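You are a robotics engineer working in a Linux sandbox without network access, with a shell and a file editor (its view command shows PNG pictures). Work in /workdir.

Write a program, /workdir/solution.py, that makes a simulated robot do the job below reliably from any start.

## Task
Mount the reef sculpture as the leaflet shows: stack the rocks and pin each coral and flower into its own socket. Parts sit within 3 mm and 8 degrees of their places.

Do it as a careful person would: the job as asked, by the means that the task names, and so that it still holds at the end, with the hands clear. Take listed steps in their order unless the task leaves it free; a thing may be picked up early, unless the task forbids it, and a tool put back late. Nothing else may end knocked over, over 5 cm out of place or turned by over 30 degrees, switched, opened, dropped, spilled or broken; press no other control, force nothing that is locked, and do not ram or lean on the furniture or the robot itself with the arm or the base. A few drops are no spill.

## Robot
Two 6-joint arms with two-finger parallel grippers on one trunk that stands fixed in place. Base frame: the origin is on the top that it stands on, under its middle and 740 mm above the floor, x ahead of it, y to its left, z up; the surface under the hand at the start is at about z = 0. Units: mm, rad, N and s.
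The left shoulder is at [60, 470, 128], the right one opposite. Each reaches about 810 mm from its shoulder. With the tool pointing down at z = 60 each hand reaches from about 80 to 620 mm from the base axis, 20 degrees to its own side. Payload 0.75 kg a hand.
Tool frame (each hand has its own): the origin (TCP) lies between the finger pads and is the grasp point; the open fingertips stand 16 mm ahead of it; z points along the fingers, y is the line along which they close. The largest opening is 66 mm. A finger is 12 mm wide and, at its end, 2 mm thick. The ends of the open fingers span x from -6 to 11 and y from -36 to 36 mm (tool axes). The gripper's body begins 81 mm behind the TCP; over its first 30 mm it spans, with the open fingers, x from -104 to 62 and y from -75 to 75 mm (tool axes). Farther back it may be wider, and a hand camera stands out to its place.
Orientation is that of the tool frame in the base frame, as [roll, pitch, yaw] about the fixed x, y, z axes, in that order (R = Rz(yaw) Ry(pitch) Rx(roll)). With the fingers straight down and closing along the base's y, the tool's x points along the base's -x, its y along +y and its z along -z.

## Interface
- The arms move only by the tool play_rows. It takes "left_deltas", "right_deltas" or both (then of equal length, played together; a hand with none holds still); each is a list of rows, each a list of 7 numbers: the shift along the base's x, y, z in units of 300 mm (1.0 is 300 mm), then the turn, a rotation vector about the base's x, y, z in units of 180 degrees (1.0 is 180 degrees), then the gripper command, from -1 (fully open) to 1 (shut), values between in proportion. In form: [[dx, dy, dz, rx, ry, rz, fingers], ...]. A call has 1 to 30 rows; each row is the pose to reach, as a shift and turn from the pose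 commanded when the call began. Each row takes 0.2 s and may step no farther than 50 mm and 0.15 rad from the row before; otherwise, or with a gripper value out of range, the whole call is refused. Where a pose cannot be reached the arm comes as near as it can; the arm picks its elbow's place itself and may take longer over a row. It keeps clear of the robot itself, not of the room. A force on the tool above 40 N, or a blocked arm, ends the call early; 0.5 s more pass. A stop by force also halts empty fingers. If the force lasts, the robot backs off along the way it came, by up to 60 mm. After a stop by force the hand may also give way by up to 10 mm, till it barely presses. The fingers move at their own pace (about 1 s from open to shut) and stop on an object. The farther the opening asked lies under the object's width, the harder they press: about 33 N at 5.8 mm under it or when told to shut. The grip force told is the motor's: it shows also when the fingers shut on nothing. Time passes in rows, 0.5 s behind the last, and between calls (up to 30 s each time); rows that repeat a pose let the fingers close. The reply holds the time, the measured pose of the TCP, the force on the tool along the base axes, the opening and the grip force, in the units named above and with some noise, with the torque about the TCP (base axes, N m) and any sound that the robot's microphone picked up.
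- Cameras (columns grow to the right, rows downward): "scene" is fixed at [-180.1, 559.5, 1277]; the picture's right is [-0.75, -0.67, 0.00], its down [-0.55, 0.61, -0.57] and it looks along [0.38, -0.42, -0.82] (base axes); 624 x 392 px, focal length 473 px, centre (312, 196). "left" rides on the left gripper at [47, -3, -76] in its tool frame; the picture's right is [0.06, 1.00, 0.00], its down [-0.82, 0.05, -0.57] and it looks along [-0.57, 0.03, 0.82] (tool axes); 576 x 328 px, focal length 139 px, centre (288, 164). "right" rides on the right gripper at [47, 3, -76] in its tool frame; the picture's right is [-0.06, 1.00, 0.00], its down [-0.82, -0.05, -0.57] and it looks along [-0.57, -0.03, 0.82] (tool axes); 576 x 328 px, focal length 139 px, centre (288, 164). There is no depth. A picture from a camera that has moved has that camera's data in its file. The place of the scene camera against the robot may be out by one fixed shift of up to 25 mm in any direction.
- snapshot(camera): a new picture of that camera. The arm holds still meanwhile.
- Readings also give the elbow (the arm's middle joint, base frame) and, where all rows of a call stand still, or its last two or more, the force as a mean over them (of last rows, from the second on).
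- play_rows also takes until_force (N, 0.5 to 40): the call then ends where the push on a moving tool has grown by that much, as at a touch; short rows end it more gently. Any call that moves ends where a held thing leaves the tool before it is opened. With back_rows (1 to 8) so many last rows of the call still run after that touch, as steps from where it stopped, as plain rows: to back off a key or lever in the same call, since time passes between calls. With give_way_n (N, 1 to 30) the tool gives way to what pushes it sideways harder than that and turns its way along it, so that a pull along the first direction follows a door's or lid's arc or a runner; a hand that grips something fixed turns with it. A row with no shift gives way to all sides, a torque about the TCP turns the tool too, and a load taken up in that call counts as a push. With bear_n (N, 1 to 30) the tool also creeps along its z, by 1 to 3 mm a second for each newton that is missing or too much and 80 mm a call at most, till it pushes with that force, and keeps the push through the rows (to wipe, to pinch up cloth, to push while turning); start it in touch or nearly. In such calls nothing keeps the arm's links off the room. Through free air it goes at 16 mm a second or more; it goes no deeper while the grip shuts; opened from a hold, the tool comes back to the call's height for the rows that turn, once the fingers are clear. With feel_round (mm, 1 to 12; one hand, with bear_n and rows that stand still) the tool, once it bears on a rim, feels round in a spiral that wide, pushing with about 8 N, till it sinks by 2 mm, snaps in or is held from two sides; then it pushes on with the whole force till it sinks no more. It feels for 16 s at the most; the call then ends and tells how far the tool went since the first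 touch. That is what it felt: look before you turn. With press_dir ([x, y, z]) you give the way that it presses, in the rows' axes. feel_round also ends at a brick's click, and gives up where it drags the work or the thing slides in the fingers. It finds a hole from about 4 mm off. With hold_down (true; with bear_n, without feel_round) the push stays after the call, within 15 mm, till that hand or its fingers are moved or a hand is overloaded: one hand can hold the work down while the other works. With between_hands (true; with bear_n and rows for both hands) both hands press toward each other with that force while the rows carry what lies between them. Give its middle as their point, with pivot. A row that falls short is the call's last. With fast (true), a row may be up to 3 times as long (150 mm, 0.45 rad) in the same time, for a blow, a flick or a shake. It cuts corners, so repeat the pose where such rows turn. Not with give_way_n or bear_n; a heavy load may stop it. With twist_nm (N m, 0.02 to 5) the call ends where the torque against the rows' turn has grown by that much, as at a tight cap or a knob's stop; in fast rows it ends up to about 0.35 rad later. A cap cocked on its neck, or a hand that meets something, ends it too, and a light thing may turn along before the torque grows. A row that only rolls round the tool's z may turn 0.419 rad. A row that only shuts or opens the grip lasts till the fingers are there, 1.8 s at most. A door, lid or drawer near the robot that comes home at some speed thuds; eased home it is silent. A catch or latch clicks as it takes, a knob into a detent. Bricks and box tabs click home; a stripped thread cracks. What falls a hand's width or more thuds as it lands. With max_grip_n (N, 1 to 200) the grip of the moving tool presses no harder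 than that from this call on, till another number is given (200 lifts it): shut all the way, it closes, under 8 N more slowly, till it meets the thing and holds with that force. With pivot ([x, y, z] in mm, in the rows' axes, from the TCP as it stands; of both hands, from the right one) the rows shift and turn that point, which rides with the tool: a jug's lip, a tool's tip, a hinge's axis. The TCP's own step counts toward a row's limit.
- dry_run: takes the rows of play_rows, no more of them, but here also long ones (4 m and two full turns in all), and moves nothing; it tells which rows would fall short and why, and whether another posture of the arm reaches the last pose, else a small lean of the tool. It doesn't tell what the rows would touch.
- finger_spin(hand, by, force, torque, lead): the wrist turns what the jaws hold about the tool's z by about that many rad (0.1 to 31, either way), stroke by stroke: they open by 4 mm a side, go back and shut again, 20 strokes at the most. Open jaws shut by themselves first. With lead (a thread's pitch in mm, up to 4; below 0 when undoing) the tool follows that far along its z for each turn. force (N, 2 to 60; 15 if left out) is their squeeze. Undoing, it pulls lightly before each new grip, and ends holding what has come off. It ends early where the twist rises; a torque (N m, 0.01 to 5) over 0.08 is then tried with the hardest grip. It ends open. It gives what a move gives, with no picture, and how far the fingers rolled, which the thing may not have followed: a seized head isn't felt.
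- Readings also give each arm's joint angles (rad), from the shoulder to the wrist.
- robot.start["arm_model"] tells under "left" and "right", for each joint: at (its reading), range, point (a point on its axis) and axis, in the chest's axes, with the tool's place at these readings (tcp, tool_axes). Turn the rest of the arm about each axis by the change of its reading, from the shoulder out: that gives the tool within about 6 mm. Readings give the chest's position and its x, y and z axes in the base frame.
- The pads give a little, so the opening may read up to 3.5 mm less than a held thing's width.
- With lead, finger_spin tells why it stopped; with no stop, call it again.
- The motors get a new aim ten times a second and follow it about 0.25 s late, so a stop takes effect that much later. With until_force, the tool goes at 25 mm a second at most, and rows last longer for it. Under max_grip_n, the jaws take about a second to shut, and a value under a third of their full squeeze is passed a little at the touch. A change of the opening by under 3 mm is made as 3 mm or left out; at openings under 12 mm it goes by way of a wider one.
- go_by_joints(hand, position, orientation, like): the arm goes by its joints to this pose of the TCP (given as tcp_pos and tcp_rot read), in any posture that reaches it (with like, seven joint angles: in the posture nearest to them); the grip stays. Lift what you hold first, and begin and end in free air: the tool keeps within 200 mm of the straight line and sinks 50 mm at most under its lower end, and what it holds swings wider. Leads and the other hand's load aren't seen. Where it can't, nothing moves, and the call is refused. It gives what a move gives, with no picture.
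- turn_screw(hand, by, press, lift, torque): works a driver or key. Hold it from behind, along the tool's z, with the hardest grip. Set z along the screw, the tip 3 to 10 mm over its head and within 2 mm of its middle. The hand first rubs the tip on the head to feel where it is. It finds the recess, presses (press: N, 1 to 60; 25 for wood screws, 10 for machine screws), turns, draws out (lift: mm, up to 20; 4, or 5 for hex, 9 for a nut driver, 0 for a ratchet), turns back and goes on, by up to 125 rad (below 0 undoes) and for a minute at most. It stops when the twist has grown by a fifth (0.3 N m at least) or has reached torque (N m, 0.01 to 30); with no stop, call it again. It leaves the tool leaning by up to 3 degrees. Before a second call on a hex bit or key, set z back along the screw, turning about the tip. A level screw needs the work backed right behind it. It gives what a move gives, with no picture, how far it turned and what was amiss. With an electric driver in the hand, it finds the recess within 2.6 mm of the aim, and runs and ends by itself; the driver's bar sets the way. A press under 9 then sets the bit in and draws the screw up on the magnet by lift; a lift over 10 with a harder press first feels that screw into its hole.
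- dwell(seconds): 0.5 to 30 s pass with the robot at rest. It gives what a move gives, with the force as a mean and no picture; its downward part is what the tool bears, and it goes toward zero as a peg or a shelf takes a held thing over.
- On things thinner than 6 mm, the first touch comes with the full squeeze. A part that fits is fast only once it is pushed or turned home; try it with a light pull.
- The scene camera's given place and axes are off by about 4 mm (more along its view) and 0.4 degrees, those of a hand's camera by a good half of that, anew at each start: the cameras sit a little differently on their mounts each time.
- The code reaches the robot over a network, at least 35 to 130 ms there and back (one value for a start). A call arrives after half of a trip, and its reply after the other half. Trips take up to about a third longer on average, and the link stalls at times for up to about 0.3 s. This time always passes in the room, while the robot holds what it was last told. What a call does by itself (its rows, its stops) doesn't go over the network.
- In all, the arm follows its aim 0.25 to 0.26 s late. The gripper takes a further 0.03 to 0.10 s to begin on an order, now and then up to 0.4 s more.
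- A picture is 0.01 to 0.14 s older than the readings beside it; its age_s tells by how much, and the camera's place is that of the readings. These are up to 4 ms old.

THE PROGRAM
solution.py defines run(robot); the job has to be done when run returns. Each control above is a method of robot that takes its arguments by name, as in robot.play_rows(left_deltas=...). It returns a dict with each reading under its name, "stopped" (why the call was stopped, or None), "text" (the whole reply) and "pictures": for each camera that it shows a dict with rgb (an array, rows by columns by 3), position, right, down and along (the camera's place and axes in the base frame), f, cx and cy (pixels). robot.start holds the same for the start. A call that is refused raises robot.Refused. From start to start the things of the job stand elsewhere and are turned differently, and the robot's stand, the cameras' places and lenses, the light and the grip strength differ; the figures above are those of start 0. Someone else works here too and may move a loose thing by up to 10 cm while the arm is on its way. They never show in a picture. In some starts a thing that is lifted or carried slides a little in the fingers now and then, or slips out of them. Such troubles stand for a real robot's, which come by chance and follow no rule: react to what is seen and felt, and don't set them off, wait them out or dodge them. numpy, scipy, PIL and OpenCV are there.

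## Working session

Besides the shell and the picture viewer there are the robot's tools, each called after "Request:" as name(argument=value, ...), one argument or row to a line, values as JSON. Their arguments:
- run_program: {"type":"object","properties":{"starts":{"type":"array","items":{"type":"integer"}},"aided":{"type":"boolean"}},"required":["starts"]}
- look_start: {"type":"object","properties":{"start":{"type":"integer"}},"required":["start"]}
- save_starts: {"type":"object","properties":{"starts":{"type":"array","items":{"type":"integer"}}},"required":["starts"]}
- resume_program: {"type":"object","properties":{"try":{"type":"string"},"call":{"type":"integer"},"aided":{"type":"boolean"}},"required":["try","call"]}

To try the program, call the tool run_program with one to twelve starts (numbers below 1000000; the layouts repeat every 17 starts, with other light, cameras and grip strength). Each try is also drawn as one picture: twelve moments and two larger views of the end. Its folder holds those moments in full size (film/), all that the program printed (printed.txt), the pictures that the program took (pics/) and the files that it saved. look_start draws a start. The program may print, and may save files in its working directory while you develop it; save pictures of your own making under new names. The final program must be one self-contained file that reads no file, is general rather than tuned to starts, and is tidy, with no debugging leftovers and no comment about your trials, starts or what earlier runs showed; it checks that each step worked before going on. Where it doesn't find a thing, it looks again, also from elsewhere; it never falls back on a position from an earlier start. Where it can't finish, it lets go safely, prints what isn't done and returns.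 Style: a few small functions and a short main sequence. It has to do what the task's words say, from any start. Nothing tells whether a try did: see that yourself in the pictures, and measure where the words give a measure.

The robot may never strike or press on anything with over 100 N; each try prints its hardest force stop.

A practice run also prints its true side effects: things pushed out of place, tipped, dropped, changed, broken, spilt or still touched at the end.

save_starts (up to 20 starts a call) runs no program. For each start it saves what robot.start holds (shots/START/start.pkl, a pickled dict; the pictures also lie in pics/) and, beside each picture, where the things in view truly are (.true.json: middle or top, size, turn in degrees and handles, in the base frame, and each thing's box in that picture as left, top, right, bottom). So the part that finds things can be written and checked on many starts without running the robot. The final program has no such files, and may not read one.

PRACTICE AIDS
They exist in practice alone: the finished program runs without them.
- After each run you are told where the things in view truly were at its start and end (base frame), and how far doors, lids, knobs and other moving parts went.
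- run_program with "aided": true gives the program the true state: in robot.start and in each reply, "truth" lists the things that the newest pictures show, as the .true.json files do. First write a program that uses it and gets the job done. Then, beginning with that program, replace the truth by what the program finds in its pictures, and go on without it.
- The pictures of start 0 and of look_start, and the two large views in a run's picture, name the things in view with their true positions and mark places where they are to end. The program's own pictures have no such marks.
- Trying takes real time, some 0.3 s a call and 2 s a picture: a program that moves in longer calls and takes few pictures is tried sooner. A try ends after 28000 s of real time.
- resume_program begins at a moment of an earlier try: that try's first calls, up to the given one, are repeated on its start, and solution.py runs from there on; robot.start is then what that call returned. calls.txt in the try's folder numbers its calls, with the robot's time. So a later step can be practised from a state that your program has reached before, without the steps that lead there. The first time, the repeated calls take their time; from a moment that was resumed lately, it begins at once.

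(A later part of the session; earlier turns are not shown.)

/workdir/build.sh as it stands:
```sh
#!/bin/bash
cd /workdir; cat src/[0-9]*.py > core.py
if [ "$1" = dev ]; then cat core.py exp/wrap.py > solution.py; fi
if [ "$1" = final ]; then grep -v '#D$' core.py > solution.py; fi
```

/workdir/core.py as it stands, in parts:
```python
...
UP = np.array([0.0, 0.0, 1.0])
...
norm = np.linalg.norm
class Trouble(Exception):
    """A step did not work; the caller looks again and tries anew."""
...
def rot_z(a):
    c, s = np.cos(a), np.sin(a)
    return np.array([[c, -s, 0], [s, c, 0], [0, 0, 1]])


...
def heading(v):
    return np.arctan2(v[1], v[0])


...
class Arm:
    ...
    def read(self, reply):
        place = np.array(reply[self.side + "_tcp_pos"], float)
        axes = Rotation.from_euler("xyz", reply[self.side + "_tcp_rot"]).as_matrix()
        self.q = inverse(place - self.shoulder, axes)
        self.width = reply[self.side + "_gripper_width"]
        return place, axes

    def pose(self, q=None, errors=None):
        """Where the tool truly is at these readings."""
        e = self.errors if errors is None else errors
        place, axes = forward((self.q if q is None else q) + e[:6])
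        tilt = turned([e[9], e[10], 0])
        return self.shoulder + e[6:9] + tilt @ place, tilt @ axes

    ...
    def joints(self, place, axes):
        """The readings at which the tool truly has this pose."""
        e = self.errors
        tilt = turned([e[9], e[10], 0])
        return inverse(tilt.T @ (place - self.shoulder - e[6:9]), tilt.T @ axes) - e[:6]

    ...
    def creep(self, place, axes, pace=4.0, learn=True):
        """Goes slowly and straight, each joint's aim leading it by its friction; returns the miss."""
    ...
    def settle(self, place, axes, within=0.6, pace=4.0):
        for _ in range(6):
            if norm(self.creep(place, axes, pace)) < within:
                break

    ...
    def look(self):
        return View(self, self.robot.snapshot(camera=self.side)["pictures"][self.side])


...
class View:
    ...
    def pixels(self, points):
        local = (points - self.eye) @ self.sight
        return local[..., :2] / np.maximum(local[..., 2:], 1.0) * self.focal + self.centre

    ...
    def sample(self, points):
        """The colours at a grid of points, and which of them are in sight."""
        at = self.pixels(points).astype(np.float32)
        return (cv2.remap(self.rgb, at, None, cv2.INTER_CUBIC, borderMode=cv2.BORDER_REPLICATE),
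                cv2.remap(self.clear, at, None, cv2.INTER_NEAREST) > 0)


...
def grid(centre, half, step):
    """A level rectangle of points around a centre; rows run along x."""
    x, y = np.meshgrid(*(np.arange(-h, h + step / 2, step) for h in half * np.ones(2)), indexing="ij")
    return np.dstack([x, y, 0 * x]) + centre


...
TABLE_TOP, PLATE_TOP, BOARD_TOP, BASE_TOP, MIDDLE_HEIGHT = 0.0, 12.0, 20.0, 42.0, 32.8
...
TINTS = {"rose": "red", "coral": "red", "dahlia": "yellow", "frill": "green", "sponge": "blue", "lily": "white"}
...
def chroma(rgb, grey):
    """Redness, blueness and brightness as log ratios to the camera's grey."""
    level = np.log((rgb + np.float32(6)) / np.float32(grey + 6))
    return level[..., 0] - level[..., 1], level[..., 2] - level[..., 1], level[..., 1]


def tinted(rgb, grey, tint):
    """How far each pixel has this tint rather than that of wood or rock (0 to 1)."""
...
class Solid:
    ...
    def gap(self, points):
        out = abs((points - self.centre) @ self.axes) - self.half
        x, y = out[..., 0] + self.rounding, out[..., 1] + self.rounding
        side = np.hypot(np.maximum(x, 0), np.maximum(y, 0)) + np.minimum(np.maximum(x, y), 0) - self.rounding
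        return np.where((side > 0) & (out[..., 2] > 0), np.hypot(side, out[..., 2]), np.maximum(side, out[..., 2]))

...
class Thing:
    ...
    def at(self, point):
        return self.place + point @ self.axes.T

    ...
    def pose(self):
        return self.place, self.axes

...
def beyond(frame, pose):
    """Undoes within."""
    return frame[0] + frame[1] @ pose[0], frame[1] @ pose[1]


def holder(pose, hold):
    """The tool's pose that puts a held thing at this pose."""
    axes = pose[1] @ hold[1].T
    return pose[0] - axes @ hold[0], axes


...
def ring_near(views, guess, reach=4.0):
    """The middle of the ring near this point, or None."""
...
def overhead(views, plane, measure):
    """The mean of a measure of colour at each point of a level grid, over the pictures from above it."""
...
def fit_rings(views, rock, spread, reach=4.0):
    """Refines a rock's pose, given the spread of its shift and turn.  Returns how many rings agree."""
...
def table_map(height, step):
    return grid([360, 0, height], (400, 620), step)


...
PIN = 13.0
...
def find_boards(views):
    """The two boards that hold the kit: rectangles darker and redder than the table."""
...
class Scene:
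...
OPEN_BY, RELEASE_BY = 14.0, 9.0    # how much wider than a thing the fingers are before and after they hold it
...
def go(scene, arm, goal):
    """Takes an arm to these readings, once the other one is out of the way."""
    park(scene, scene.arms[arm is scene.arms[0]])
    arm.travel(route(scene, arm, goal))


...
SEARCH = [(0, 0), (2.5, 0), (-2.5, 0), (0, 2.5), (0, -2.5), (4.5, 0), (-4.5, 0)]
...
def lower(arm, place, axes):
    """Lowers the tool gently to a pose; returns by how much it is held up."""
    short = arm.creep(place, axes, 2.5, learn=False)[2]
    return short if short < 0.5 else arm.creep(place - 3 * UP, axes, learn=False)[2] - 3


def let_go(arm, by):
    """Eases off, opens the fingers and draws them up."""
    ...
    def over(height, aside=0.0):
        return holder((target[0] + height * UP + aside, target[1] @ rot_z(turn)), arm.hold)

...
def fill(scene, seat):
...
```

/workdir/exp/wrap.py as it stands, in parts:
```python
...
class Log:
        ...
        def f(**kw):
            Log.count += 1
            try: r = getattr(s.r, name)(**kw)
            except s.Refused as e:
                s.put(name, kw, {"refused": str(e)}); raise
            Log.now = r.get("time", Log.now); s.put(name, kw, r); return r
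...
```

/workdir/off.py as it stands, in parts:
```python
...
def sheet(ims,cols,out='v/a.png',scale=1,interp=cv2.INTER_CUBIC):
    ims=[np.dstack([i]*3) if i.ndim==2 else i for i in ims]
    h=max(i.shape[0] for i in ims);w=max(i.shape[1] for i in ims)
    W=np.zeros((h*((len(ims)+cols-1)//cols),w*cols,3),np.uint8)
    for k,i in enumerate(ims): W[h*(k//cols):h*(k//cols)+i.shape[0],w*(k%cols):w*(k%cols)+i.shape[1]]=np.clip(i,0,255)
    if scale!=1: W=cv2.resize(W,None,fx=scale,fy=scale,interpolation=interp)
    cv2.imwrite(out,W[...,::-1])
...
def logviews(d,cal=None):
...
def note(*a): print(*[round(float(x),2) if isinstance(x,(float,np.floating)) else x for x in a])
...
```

```bash
cd /workdir; wc -l solution.py; cut -c1-170 runs/008_start3/out.txt | head -90
```

```text
1518 solution.py
[100 113s] base [0.29] [353.5  61.1  42.1] [-0.   0.1 -0. ]
[100 113s] board 0.02 [ 118. -498.   20.] -1.5
[100 113s] board 0.02 [364. 362.  20.] 0.0
[100 113s] leaflet [616.2 132.8 122.6] [-0.9 -0.   0.5] rcsfddcsfrfrrscdl
[100 113s] base [0.29] [353.5  61.1  42.1] [-0.   0.1 -0. ]
[100 113s] middle rock [0.28] [449.  351.3  52.9] [-0.2 -0.   6. ]
[100 113s] peak rock [0.3] [248.5 286.5  57.1] [0. 0. 0.]
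[100 113s] lily [ 322.7 -164.    13.3] 0 0 0.0
[100 113s]    dropped
[100 113s] coral [ 480.  -442.9   -0.4] 0 142 0.5
[100 113s] coral [376.1 494.4  -0.2] 0 135 0.66
[100 113s] coral [306.2 589.4  -0.3] 0 3 0.67
[100 113s] sponge [ 248.5 -164.4    2.2] 0 111 0.69
[100 113s] dahlia [ 399.5 -236.4    1. ] 0 101 0.7
[100 113s] dahlia [329.5 286.    6.6] 0 -62 0.72
[100 113s] sponge [ 401.2 -163.1    0.5] 0 98 0.73
[100 113s] sponge [248.9 436.1   6.9] 0 -78 0.74
[100 113s] rose [ 530.6 -194.2   -0.2] 0 -133 0.75
[100 113s] frill [ 323.3 -313.4    1.8] 0 -42 0.75
[100 113s] dahlia [ 606.8 -269.1   -0.1] 0 -139 0.78
[100 113s] rose [ 189.8 -406.3   53.4] 180 -18 0.78
[100 113s] rose [ 193.3 -245.4   -0.4] 0 37 0.79
[100 113s] frill [ 493.1 -371.9   -0.2] 0 -75 0.8
[100 113s] rose [  73.1 -264.7   -0.3] 0 -124 0.8
[100 113s] frill [249.2 361.7   7.1] 0 156 0.81
[100 113s] ===== middle rock base [ 0.   0.  32.8]
[107 154s] examined middle rock True [448.9 351.3  52.8] 0 85
[107 154s] grip middle rock left score 9.73 pick 7.46 hold 20.0
[114 167s]       at grip [ 0.2 -0.   0.3]
[119 173s]       hold [-0.1  0.3  0.3] [ 1.  -0.7  0.3] 25.3
[119 173s] seat plan 7.38 (0.0, 0.0)
[121 176s]       hold [0.4 0.2 0.3] [ 1.4 -0.6  0.6] 25.3
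[121 176s]       seat None
[121 176s] TROUBLE the place of the middle rock is not where it was
[171 236s] base [0.24] [353.3  60.9  42.2] [-0.   0.1 -0. ]
[171 236s] seat plan 7.06 (0.0, 0.0)
[174 246s]       hold [ 0.   0.4 -0. ] [ 0.8 -0.5  0.1] 25.3
[174 246s]       seat None
[174 246s] TROUBLE the place of the middle rock is not where it was
[224 306s] base [0.23] [353.4  61.   42.1] [-0.  0. -0.]
[224 306s] seat plan 6.82 (0.0, 0.0)
[241 338s] examined middle rock True [450.5 351.9  52.9] 0 93
[241 338s] grip middle rock left score 9.77 pick 7.5 hold 20.0
[248 348s]       at grip [-0.1 -0.4  0.3]
[253 354s]       hold [-0.2  0.2  0.2] [ 0.7 -0.6  0.3] 25.3
[253 354s] seat plan 7.41 (0.0, 0.0)
[255 357s]       hold [0.4 0.2 0.3] [ 1.4 -0.7  0.6] 25.3
[255 357s]       seat None
[255 357s] TROUBLE the place of the middle rock is not where it was
[305 417s] base [0.23] [353.4  60.9  42.2] [-0.1 -0.  -0.1]
[305 417s] seat plan 7.09 (0.0, 0.0)
[308 426s]       hold [ 0.   0.  -0.3] [ 0.1 -0.3  0.2] 25.3
[308 426s]       seat None
[308 426s] TROUBLE the place of the middle rock is not where it was
[358 486s] base [0.23] [353.6  60.9  42.2] [-0.  -0.  -0.1]
[358 486s] seat plan 7.06 (0.0, 0.0)
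[375 517s] examined middle rock True [452.5 350.5  52.7] 0 83
[375 517s] grip middle rock left score 9.79 pick 7.53 hold 20.0
[380 526s]       at grip [-0.3  0.2 -0. ]
[385 532s]       hold [-0.3  0.   0.1] [ 0.3 -0.9  0.5] 25.3
[385 532s] seat plan 7.54 (0.0, 0.0)
[387 535s]       hold [ 0.3 -0.1  0.1] [ 0.3 -0.3  0.4] 25.3
[387 535s]       seat None
[387 535s] TROUBLE the place of the middle rock is not where it was
[437 595s] base [0.23] [353.4  60.9  42.1] [-0.1  0.1 -0. ]
[437 595s] ===== peak rock middle rock [ 0.  0. 37.]
[437 595s] seat plan 7.5 (0.0, 0.0)
[440 605s]       hold [ 0.1 -0.2  1.8] [ 0.1 -1.4 -0.1] 25.3
[440 605s]       seat [-3.5  4.  70.7]
[447 615s]       hold [-0.1  0.   0.2] [ 0.1 -0.  -0. ] 25.3
[447 615s]       seat [ 0.6  0.3 67. ]
[453 625s]       over (0, 0) [ 0.4  0.9 -0.1]
[456 629s]       in -0.23 0.16 [0.1 0.  0.2]
[466 643s] seated middle rock False [ -0.   0. -37.] [0. 0. 0.]
[466 643s] TROUBLE the middle rock does not sit right
Traceback (most recent call last):
  File "solution.py", line 1465, in fill
    advance(scene, seat, misses > 1)
    ~~~~~~~^^^^^^^^^^^^^^^^^^^^^^^^^
  File "solution.py", line 1444, in advance
    raise Trouble(f"the {thing.name} does not sit right")
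<run_path>.Trouble: the middle rock does not sit right

During handling of the above exception, another exception occurred:

Traceback (most recent call last):
  File "solution.py", line 1515, in run
    try: _run(Log(robot))
         ~~~~^^^^^^^^^^^^
  File "solution.py", line 1482, in run
```

```bash
cd /workdir; export OMP_NUM_THREADS=1 OPENBLAS_NUM_THREADS=1; wc -l src/*; cat > t1.py <<'E'
from off import *
arms,V,L=logviews('008_start3');W=[v for k,v in V.items() if k<=100]
for a in arms:
    c=[x.sample(grid([353,60,42],25,5)) for x in W if x.arm is a];a.grey=np.median(np.vstack([k[s] for k,s in c]),0)
def bt(rgb,grey):
    red, blue, light = chroma(rgb, grey)
    return np.clip(0.75 * red + 0.66 * blue - 0.1 * light, -0.06, 0.14)
m=overhead(W,table_map(20,2.),bt)[::-1,::-1]
print([k for k in V if 100<k<130])
c=np.array([322.7,-164,40]);Ws=sorted([v for v in W if v.sample(grid(c,5,5))[1].all()],key=lambda v:norm(v.eye-c))[:6];ims=[]
for v in Ws:
    x,y=v.pixels(c);f=lambda im:cv2.resize(cv2.getRectSubPix(np.float32(im),(60,60),(x,y)),None,fx=2.5,fy=2.5)
    ims+=[f(v.rgb),f(np.dstack([tinted(v.rgb,v.arm.grey,'white'),v.clear*.3,v.clear*0])*255)]
sheet(ims,4,out='v/b.png')
sheet([V[114].rgb,V[119].rgb,V[121].rgb,np.dstack([m*1200+80]*3),cv2.imread('v/b.png')[...,::-1]],3)
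E
python3 t1.py
```

```text
  216 src/10_arm.py
  155 src/20_view.py
   74 src/30_find.py
   74 src/32_solid.py
  171 src/35_rock.py
  143 src/40_part.py
   69 src/45_leaflet.py
  118 src/50_scene.py
  184 src/60_plan.py
  212 src/70_act.py
   70 src/90_main.py
 1486 total
[103, 105, 107, 109, 115, 119, 121, 125, 127, 129]Traceback (most recent call last):
  File "/workdir/t1.py", line 15, in <module>
    sheet([V[114].rgb,V[119].rgb,V[121].rgb,np.dstack([m*1200+80]*3),cv2.imread('v/b.png')[...,::-1]],3)
           ~^^^^^
KeyError: 114
```

View /workdir/v/a.png

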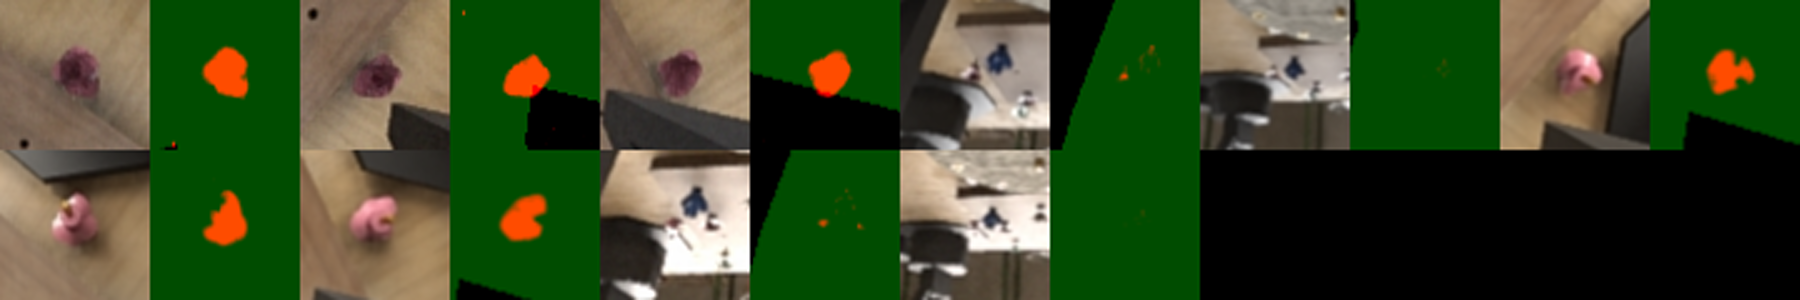

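```bash
cd /workdir; export OMP_NUM_THREADS=1 OPENBLAS_NUM_THREADS=1; sed -i 's/V\[114\]/V[115]/' t1.py; python3 t1.py
```

```text
[103, 105, 107, 109, 115, 119, 121, 125, 127, 129]
```

View /workdir/v/a.png

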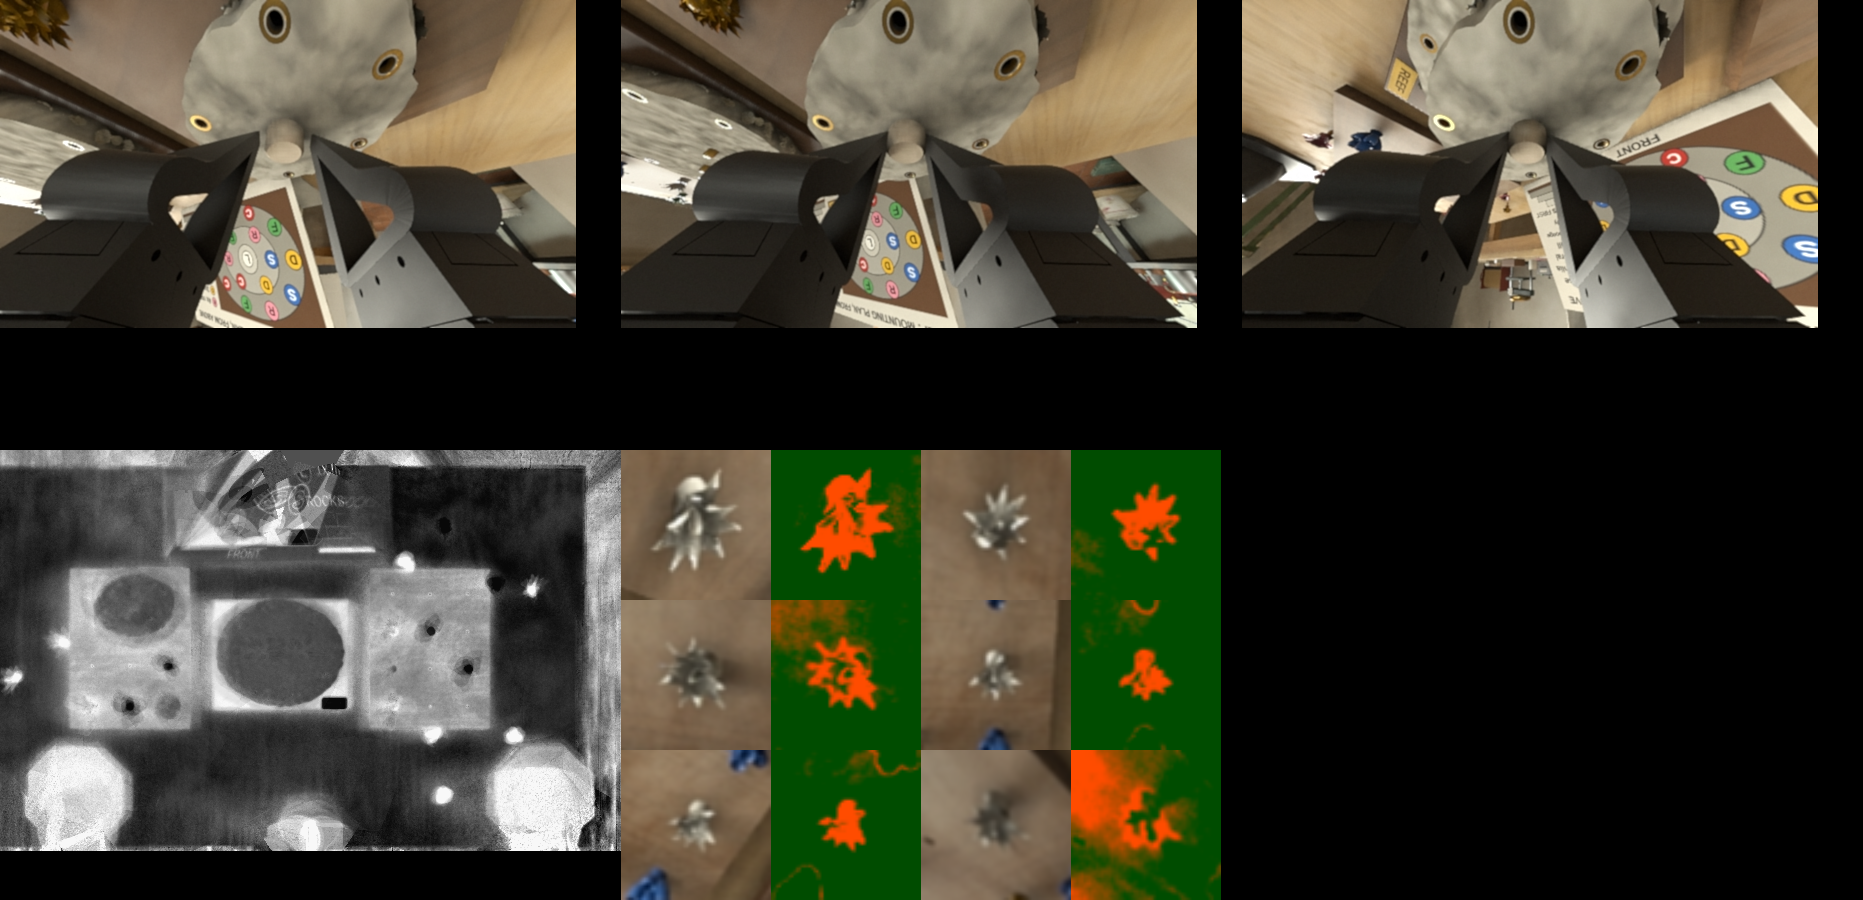

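```bash
cd /workdir; export OMP_NUM_THREADS=1 OPENBLAS_NUM_THREADS=1; cat > ed.py <<'E'
def sub(p,*pairs):
    import glob
    p=glob.glob(f'/workdir/src/{p}*')[0];s=open(p).read()
    for a,b in zip(pairs[::2],pairs[1::2]):
        if isinstance(a,tuple):
            i=s.index(a[0]);j=s.index(a[1],i+1) if a[1] else len(s);s=s[:i]+b+s[j:]
        else:
            assert s.count(a)==1,(p,s.count(a),a);s=s.replace(a,b)
    open(p,'w').write(s)
E
python3 - <<'E'
from ed import sub
sub('45','def find_boards(views):','def find_boards(views, furniture):',
'''    score = cv2.blur(overhead(views, plane, board_tint), (3, 3))
''','''    score = cv2.blur(overhead(views, plane, board_tint), (3, 3))
    score = np.minimum(score - np.percentile(score, 30), 0.08)
    for solid in furniture:
        score[solid.gap(plane) < 30] = 0
''','= np.median(score)','= 0')
sub('50','find_boards(views)','find_boards(views, self.furniture[1:])')
sub('35','(62, 78), MIDDLE_HEIGHT, 22,','(62, 78), MIDDLE_HEIGHT, 24,')
sub('70',('def set_in(','    forwards ='),'''def over(arm, target, height, aside=0.0):
    """The tool's pose that has the held thing so high above a target pose."""
    return holder((target[0] + height * UP + aside, target[1]), arm.hold)


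def sight_seat(scene, arm, seat, turn):
    """Brings the held thing over its seat; returns the seat's pose, seen from there or else from beside it."""
    target, height = beyond(seat.pose, (0 * UP, rot_z(turn))), arm.held.entry + 32
    across = over(arm, target, 0)[1][:, 1] * [1, 1, 0]
    go(scene, arm, arm.joints(*over(arm, target, height)))
    seen = sighted(scene, arm, seat)
    if seen is None:
        go(scene, arm, arm.joints(*over(arm, target, height + 10, -np.sign(across[0]) * 1.3 * max(seat.rock.half) * across)))
        seen = sighted(scene, arm, seat)
        go(scene, arm, arm.joints(*over(arm, target, height)))
    if seen is None:
        raise Trouble(f"the place of the {seat.name} is not where it was")
    return beyond(seen, (0 * UP, rot_z(turn)))


def set_in(scene, arm, seat, turn, short):
    """Feels the held thing into its seat and lets go."""
    thing, target = arm.held, sight_seat(scene, arm, seat, turn)
    arm.settle(*over(arm, target, thing.entry + 14), 1.5)
    target = (sighted(scene, arm, seat) or target)[0], target[1]
''',
('    forwards =','def put_down'),'''    forwards = rot_z(heading(-over(arm, target, 0)[1][:, 0]))
    for step in SEARCH:
        aside = forwards[:, :2] @ step
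        arm.settle(*over(arm, target, thing.entry + 4, aside), 0.6)
        note("      over", step, arm.pose()[0] - over(arm, target, thing.entry + 4, aside)[0])  #D
        arm.look()  #D
        a = lower(arm, *over(arm, target, max(thing.entry - 7, short), aside))
        b = lower(arm, *over(arm, target, short, aside)) if a < 2.5 else 99
        note("      in", a, b, arm.pose()[0] - over(arm, target, short, aside)[0])  #D
        arm.look()  #D
        if b < 3:
            thing.pose = target
            return let_go(arm, RELEASE_BY)
        arm.creep(*over(arm, target, thing.entry + 9, aside), learn=False)
    arm.creep(*over(arm, target, thing.entry + 25), learn=False)
    raise Trouble(f"the {thing.name} does not go in")


''',
('def sighted(','def over('),'''def sighted(scene, arm, seat):
    """Takes a picture of the held thing and its seat.  Returns the seat's pose as seen there, or None."""
    view, rock = arm.look(), copy(seat.rock)
    check_hold(scene, arm, view)
    rings = fit_rings([view], rock, np.diag([2, 2, 0.5, 0.002, 0.002, 0.01]))
    note("      seat", rings, rock.at(seat.point) - seat.pose[0])  #D
    if isinstance(arm.held, Rock):
        return (rock.at(seat.point), rock.axes) if rings >= 2 else None
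    ring = ring_near([view], rock.at(seat.point + PIN * UP), 3.0)
    note("      ring", None if ring is None else ring - PIN * UP - seat.pose[0])  #D
    return None if ring is None else (ring - PIN * UP, rock.axes)


''',
'''def check_hold(scene, arm, view=None):''','''def check_hold(scene, arm, view):''','''    view = view or arm.look()
''','','    check_hold(scene, arm)\n','    check_hold(scene, arm, arm.look())\n',
"(offset - (offset + thing.grip * turn[:, 2]) * [0, 1, 0], turn)","(offset - (offset + thing.grip * turn[:, 2]) * [0, 1, 0], turn)")
sub('90','''        fill(scene, seat)
    for arm''','''        fill(scene, seat)
        if any(arm.held for arm in scene.arms) or not (seat.thing or seat.name in TINTS):
            break
    for arm''','range(10)','range(8)')
E
./build.sh dev
```

```text
(no output)
```

Request:
run_program(
  starts=[3],
  aided=true,
)

```text
start 3: the program ran to its end; ended at 528 s after 386 calls; force stops 0; side effects: none; picture: runs/009_start3/film.png
truly, at the start (base frame, mm): reef base middle [350.0, 60.0, 27.0], turned -90.0 degrees; middle rock middle [445.0, 350.0, 46.0], turned -84.0 degrees; peak rock middle [245.0, 285.0, 39.0], turned -90.0 degrees; pinned rose middle [70.0, -265.0, 17.0], turned 145.0 degrees; pinned tube sponge middle [245.0, 435.0, 32.0], turned 51.0 degrees; pinned dahlia middle [395.0, -240.0, 26.0], turned 114.0 degrees; pinned branch coral middle [372.0, 493.0, 20.0], turned -8.0 degrees; pinned lettuce coral middle [490.0, -373.0, 20.0], turned -129.0 degrees; pinned rose middle [529.0, -194.0, 17.0], turned 97.0 degrees; pinned tube sponge middle [395.0, -165.0, 32.0], turned 67.0 degrees; pinned dahlia middle [325.0, 285.0, 26.0], turned 4.0 degrees; pinned lettuce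 coral middle [245.0, 360.0, 27.0], turned 98.0 degrees; pinned branch coral middle [478.0, -443.0, 20.0], turned 107.0 degrees; pinned lettuce coral middle [320.0, -315.0, 27.0], turned 20.0 degrees; pinned rose middle [189.0, -247.0, 17.0], turned -55.0 degrees; pinned branch coral middle [302.0, 587.0, 20.0], turned -41.0 degrees
truly, at the end (base frame, mm): reef base middle [350.0, 60.0, 27.0], turned -90.0 degrees; middle rock middle [450.0, 349.0, 46.0], turned -82.0 degrees; peak rock middle [245.0, 285.0, 39.0], turned -90.0 degrees; pinned rose middle [70.0, -265.0, 17.0], turned 145.0 degrees; pinned tube sponge middle [245.0, 435.0, 32.0], turned 51.0 degrees; pinned dahlia middle [395.0, -240.0, 26.0], turned 114.0 degrees; pinned branch coral middle [372.0, 493.0, 20.0], turned -8.0 degrees; pinned lettuce coral middle [490.0, -373.0, 20.0], turned -129.0 degrees; pinned rose middle [529.0, -194.0, 17.0], turned 97.0 degrees; pinned tube sponge middle [395.0, -165.0, 32.0], turned 67.0 degrees; pinned dahlia middle [325.0, 285.0, 26.0], turned 4.0 degrees; pinned lettuce coral middle [245.0, 360.0, 27.0], turned 98.0 degrees; pinned branch coral middle [478.0, -443.0, 20.0], turned 107.0 degrees; pinned lettuce coral middle [320.0, -315.0, 27.0], turned 20.0 degrees; pinned rose middle [189.0, -247.0, 17.0], turned -55.0 degrees; pinned branch coral middle [302.0, 587.0, 20.0], turned -41.0 degrees
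[371 502s] base [0.22] [353.8  61.4  42.1] [ 0.  0. -0.]
[371 502s] seat plan 6.77 (0.0, 0.0)
[386 528s] open ['middle rock', 'peak rock', 'rose', 'coral', 'sponge', 'frill', 'dahlia', 'dahlia', 'coral', 'sponge', 'frill', 'rose', 'frill', 'rose', 'rose', 'sponge', 'coral', 'dahlia', 'lily']
```

```bash
cd /workdir && ls runs | tail -5 && cat runs/009_start3/out.txt | head -150; wc -l src/*.py
```

```text
006_start7
006_start9
007_start3
008_start3
009_start3
[100 113s] base [0.29] [353.6  61.6  42.1] [ 0. -0.  0.]
[100 113s] board 0.02 [ 600. -502.   20.] -1.0
[100 113s] board 0.02 [ 364. -240.   20.] 0.0
[100 113s] leaflet [616.4 133.6 122.8] [-0.9 -0.   0.5] rcsfddcsfrfrrscdl
[100 113s] base [0.29] [353.6  61.6  42.1] [ 0. -0.  0.]
[100 113s] middle rock [0.29] [448.6 351.9  52.9] [-0.2 -0.1  6.1]
[100 113s] peak rock [0.3] [248.3 286.8  57.1] [0. 0. 0.]
[100 113s] coral [ 479.1 -442.1   60.3] 180 32 0.49
[100 113s] lily [ 323.4 -163.6    6.9] 0 75 0.54
[100 113s] dahlia [331.  286.4   1.3] 0 -75 0.64
[100 113s] coral [375.1 494.4  -0.3] 0 148 0.66
[100 113s] coral [305.3 589.7  -0.4] 0 -53 0.66
[100 113s] sponge [248.  437.2   1.5] 0 -85 0.71
[100 113s] sponge [ 248.7 -164.1    7. ] 0 128 0.73
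[100 113s] frill [248.3 362.5   2.3] 0 -106 0.75
[100 113s] rose [ 531.6 -193.8   -0.5] 0 -96 0.76
[100 113s] dahlia [ 607.1 -269.    -0.1] 0 177 0.76
[100 113s] sponge [ 398.8 -164.1    7. ] 0 160 0.76
[100 113s] rose [ 193.7 -245.1   -0.5] 0 54 0.79
[100 113s] rose [ 190.5 -406.2   -0.4] 0 -165 0.79
[100 113s] dahlia [ 398.6 -239.1    7.1] 0 134 0.8
[100 113s] frill [ 323.4 -313.6    6.9] 0 -138 0.8
[100 113s] frill [ 493.9 -371.4   -0.3] 0 -67 0.8
[100 113s] rose [  73.5 -264.5   -0.3] 0 -125 0.81
[100 113s] ===== middle rock base [ 0.   0.  32.8]
[107 154s] examined middle rock True [448.6 352.   53.1] 0 114
[107 154s] grip middle rock left score 9.74 pick 7.48 hold 20.0
[112 166s]       at grip [ 0.2 -0.   0.5]
[117 172s]       hold [-0.5  0.2  0.2] [ 0.6 -1.1  0.4] 25.3
[117 172s] seat plan 7.42 (0.0, 0.0)
[119 174s]       hold [0.4 0.1 0.1] [ 1.  -0.6  0.5] 25.3
[119 174s]       seat 1 [-0.4 -0.2  0. ]
[121 176s]       hold not seen
[121 176s]       seat 1 [-0.2 -0.5 -0.1]
[122 179s] TROUBLE the place of the middle rock is not where it was
[172 239s] base [0.23] [353.6  61.4  42.2] [-0.1  0.1  0.1]
[172 239s] seat plan 7.22 (0.0, 0.0)
[175 248s]       hold not seen
[175 248s]       seat 1 [ 0.1  0.2 -0. ]
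[177 250s]       hold not seen
[177 250s]       seat 1 [-0.1 -0.  -0. ]
[178 252s] TROUBLE the place of the middle rock is not where it was
[228 312s] base [0.24] [353.6  61.5  42.1] [-0.1  0.1  0. ]
[228 312s] seat plan 7.21 (0.0, 0.0)
[247 344s] examined middle rock True [450.9 352.   53. ] 0 103
[247 344s] grip middle rock left score 9.75 pick 7.49 hold 20.0
[255 356s]       at grip [-0.2 -0.5 -0. ]
[260 362s]       hold [-0.   0.2  0.2] [ 0.7 -0.5  0.3] 25.3
[260 362s] seat plan 7.49 (0.0, 0.0)
[262 365s]       hold [0.4 0.1 0.2] [ 1.3 -0.6  0.6] 25.3
[262 365s]       seat 1 [-0.3 -0.2  0. ]
[264 367s]       hold [ 0.2  0.2 -0.2] [ 1.1 -0.4  0.2] 25.3
[264 367s]       seat 1 [ 0.1 -0.1  0. ]
[265 369s] TROUBLE the place of the middle rock is not where it was
[315 429s] base [0.23] [353.7  61.4  42.1] [-0.1  0.   0. ]
[315 429s] seat plan 6.9 (0.0, 0.0)
[318 438s]       hold [-0.   0.3  0.1] [ 0.2 -0.5  0.1] 25.3
[318 438s]       seat 1 [ 0.1  0.2 -0. ]
[320 440s]       hold [ 0. -0. -0.] [ 0.1  0.1 -0. ] 25.3
[320 440s]       seat 1 [-0.4 -0.  -0. ]
[321 442s] TROUBLE the place of the middle rock is not where it was
[371 502s] base [0.22] [353.8  61.4  42.1] [ 0.  0. -0.]
[371 502s] seat plan 6.77 (0.0, 0.0)
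[386 528s] open ['middle rock', 'peak rock', 'rose', 'coral', 'sponge', 'frill', 'dahlia', 'dahlia', 'coral', 'sponge', 'frill', 'rose', 'frill', 'rose', 'rose', 'sponge', 'coral', 'dahlia', 'lily']
  216 src/10_arm.py
  155 src/20_view.py
   74 src/30_find.py
   74 src/32_solid.py
  171 src/35_rock.py
  143 src/40_part.py
   72 src/45_leaflet.py
  118 src/50_scene.py
  184 src/60_plan.py
  220 src/70_act.py
   72 src/90_main.py
 1499 total
```

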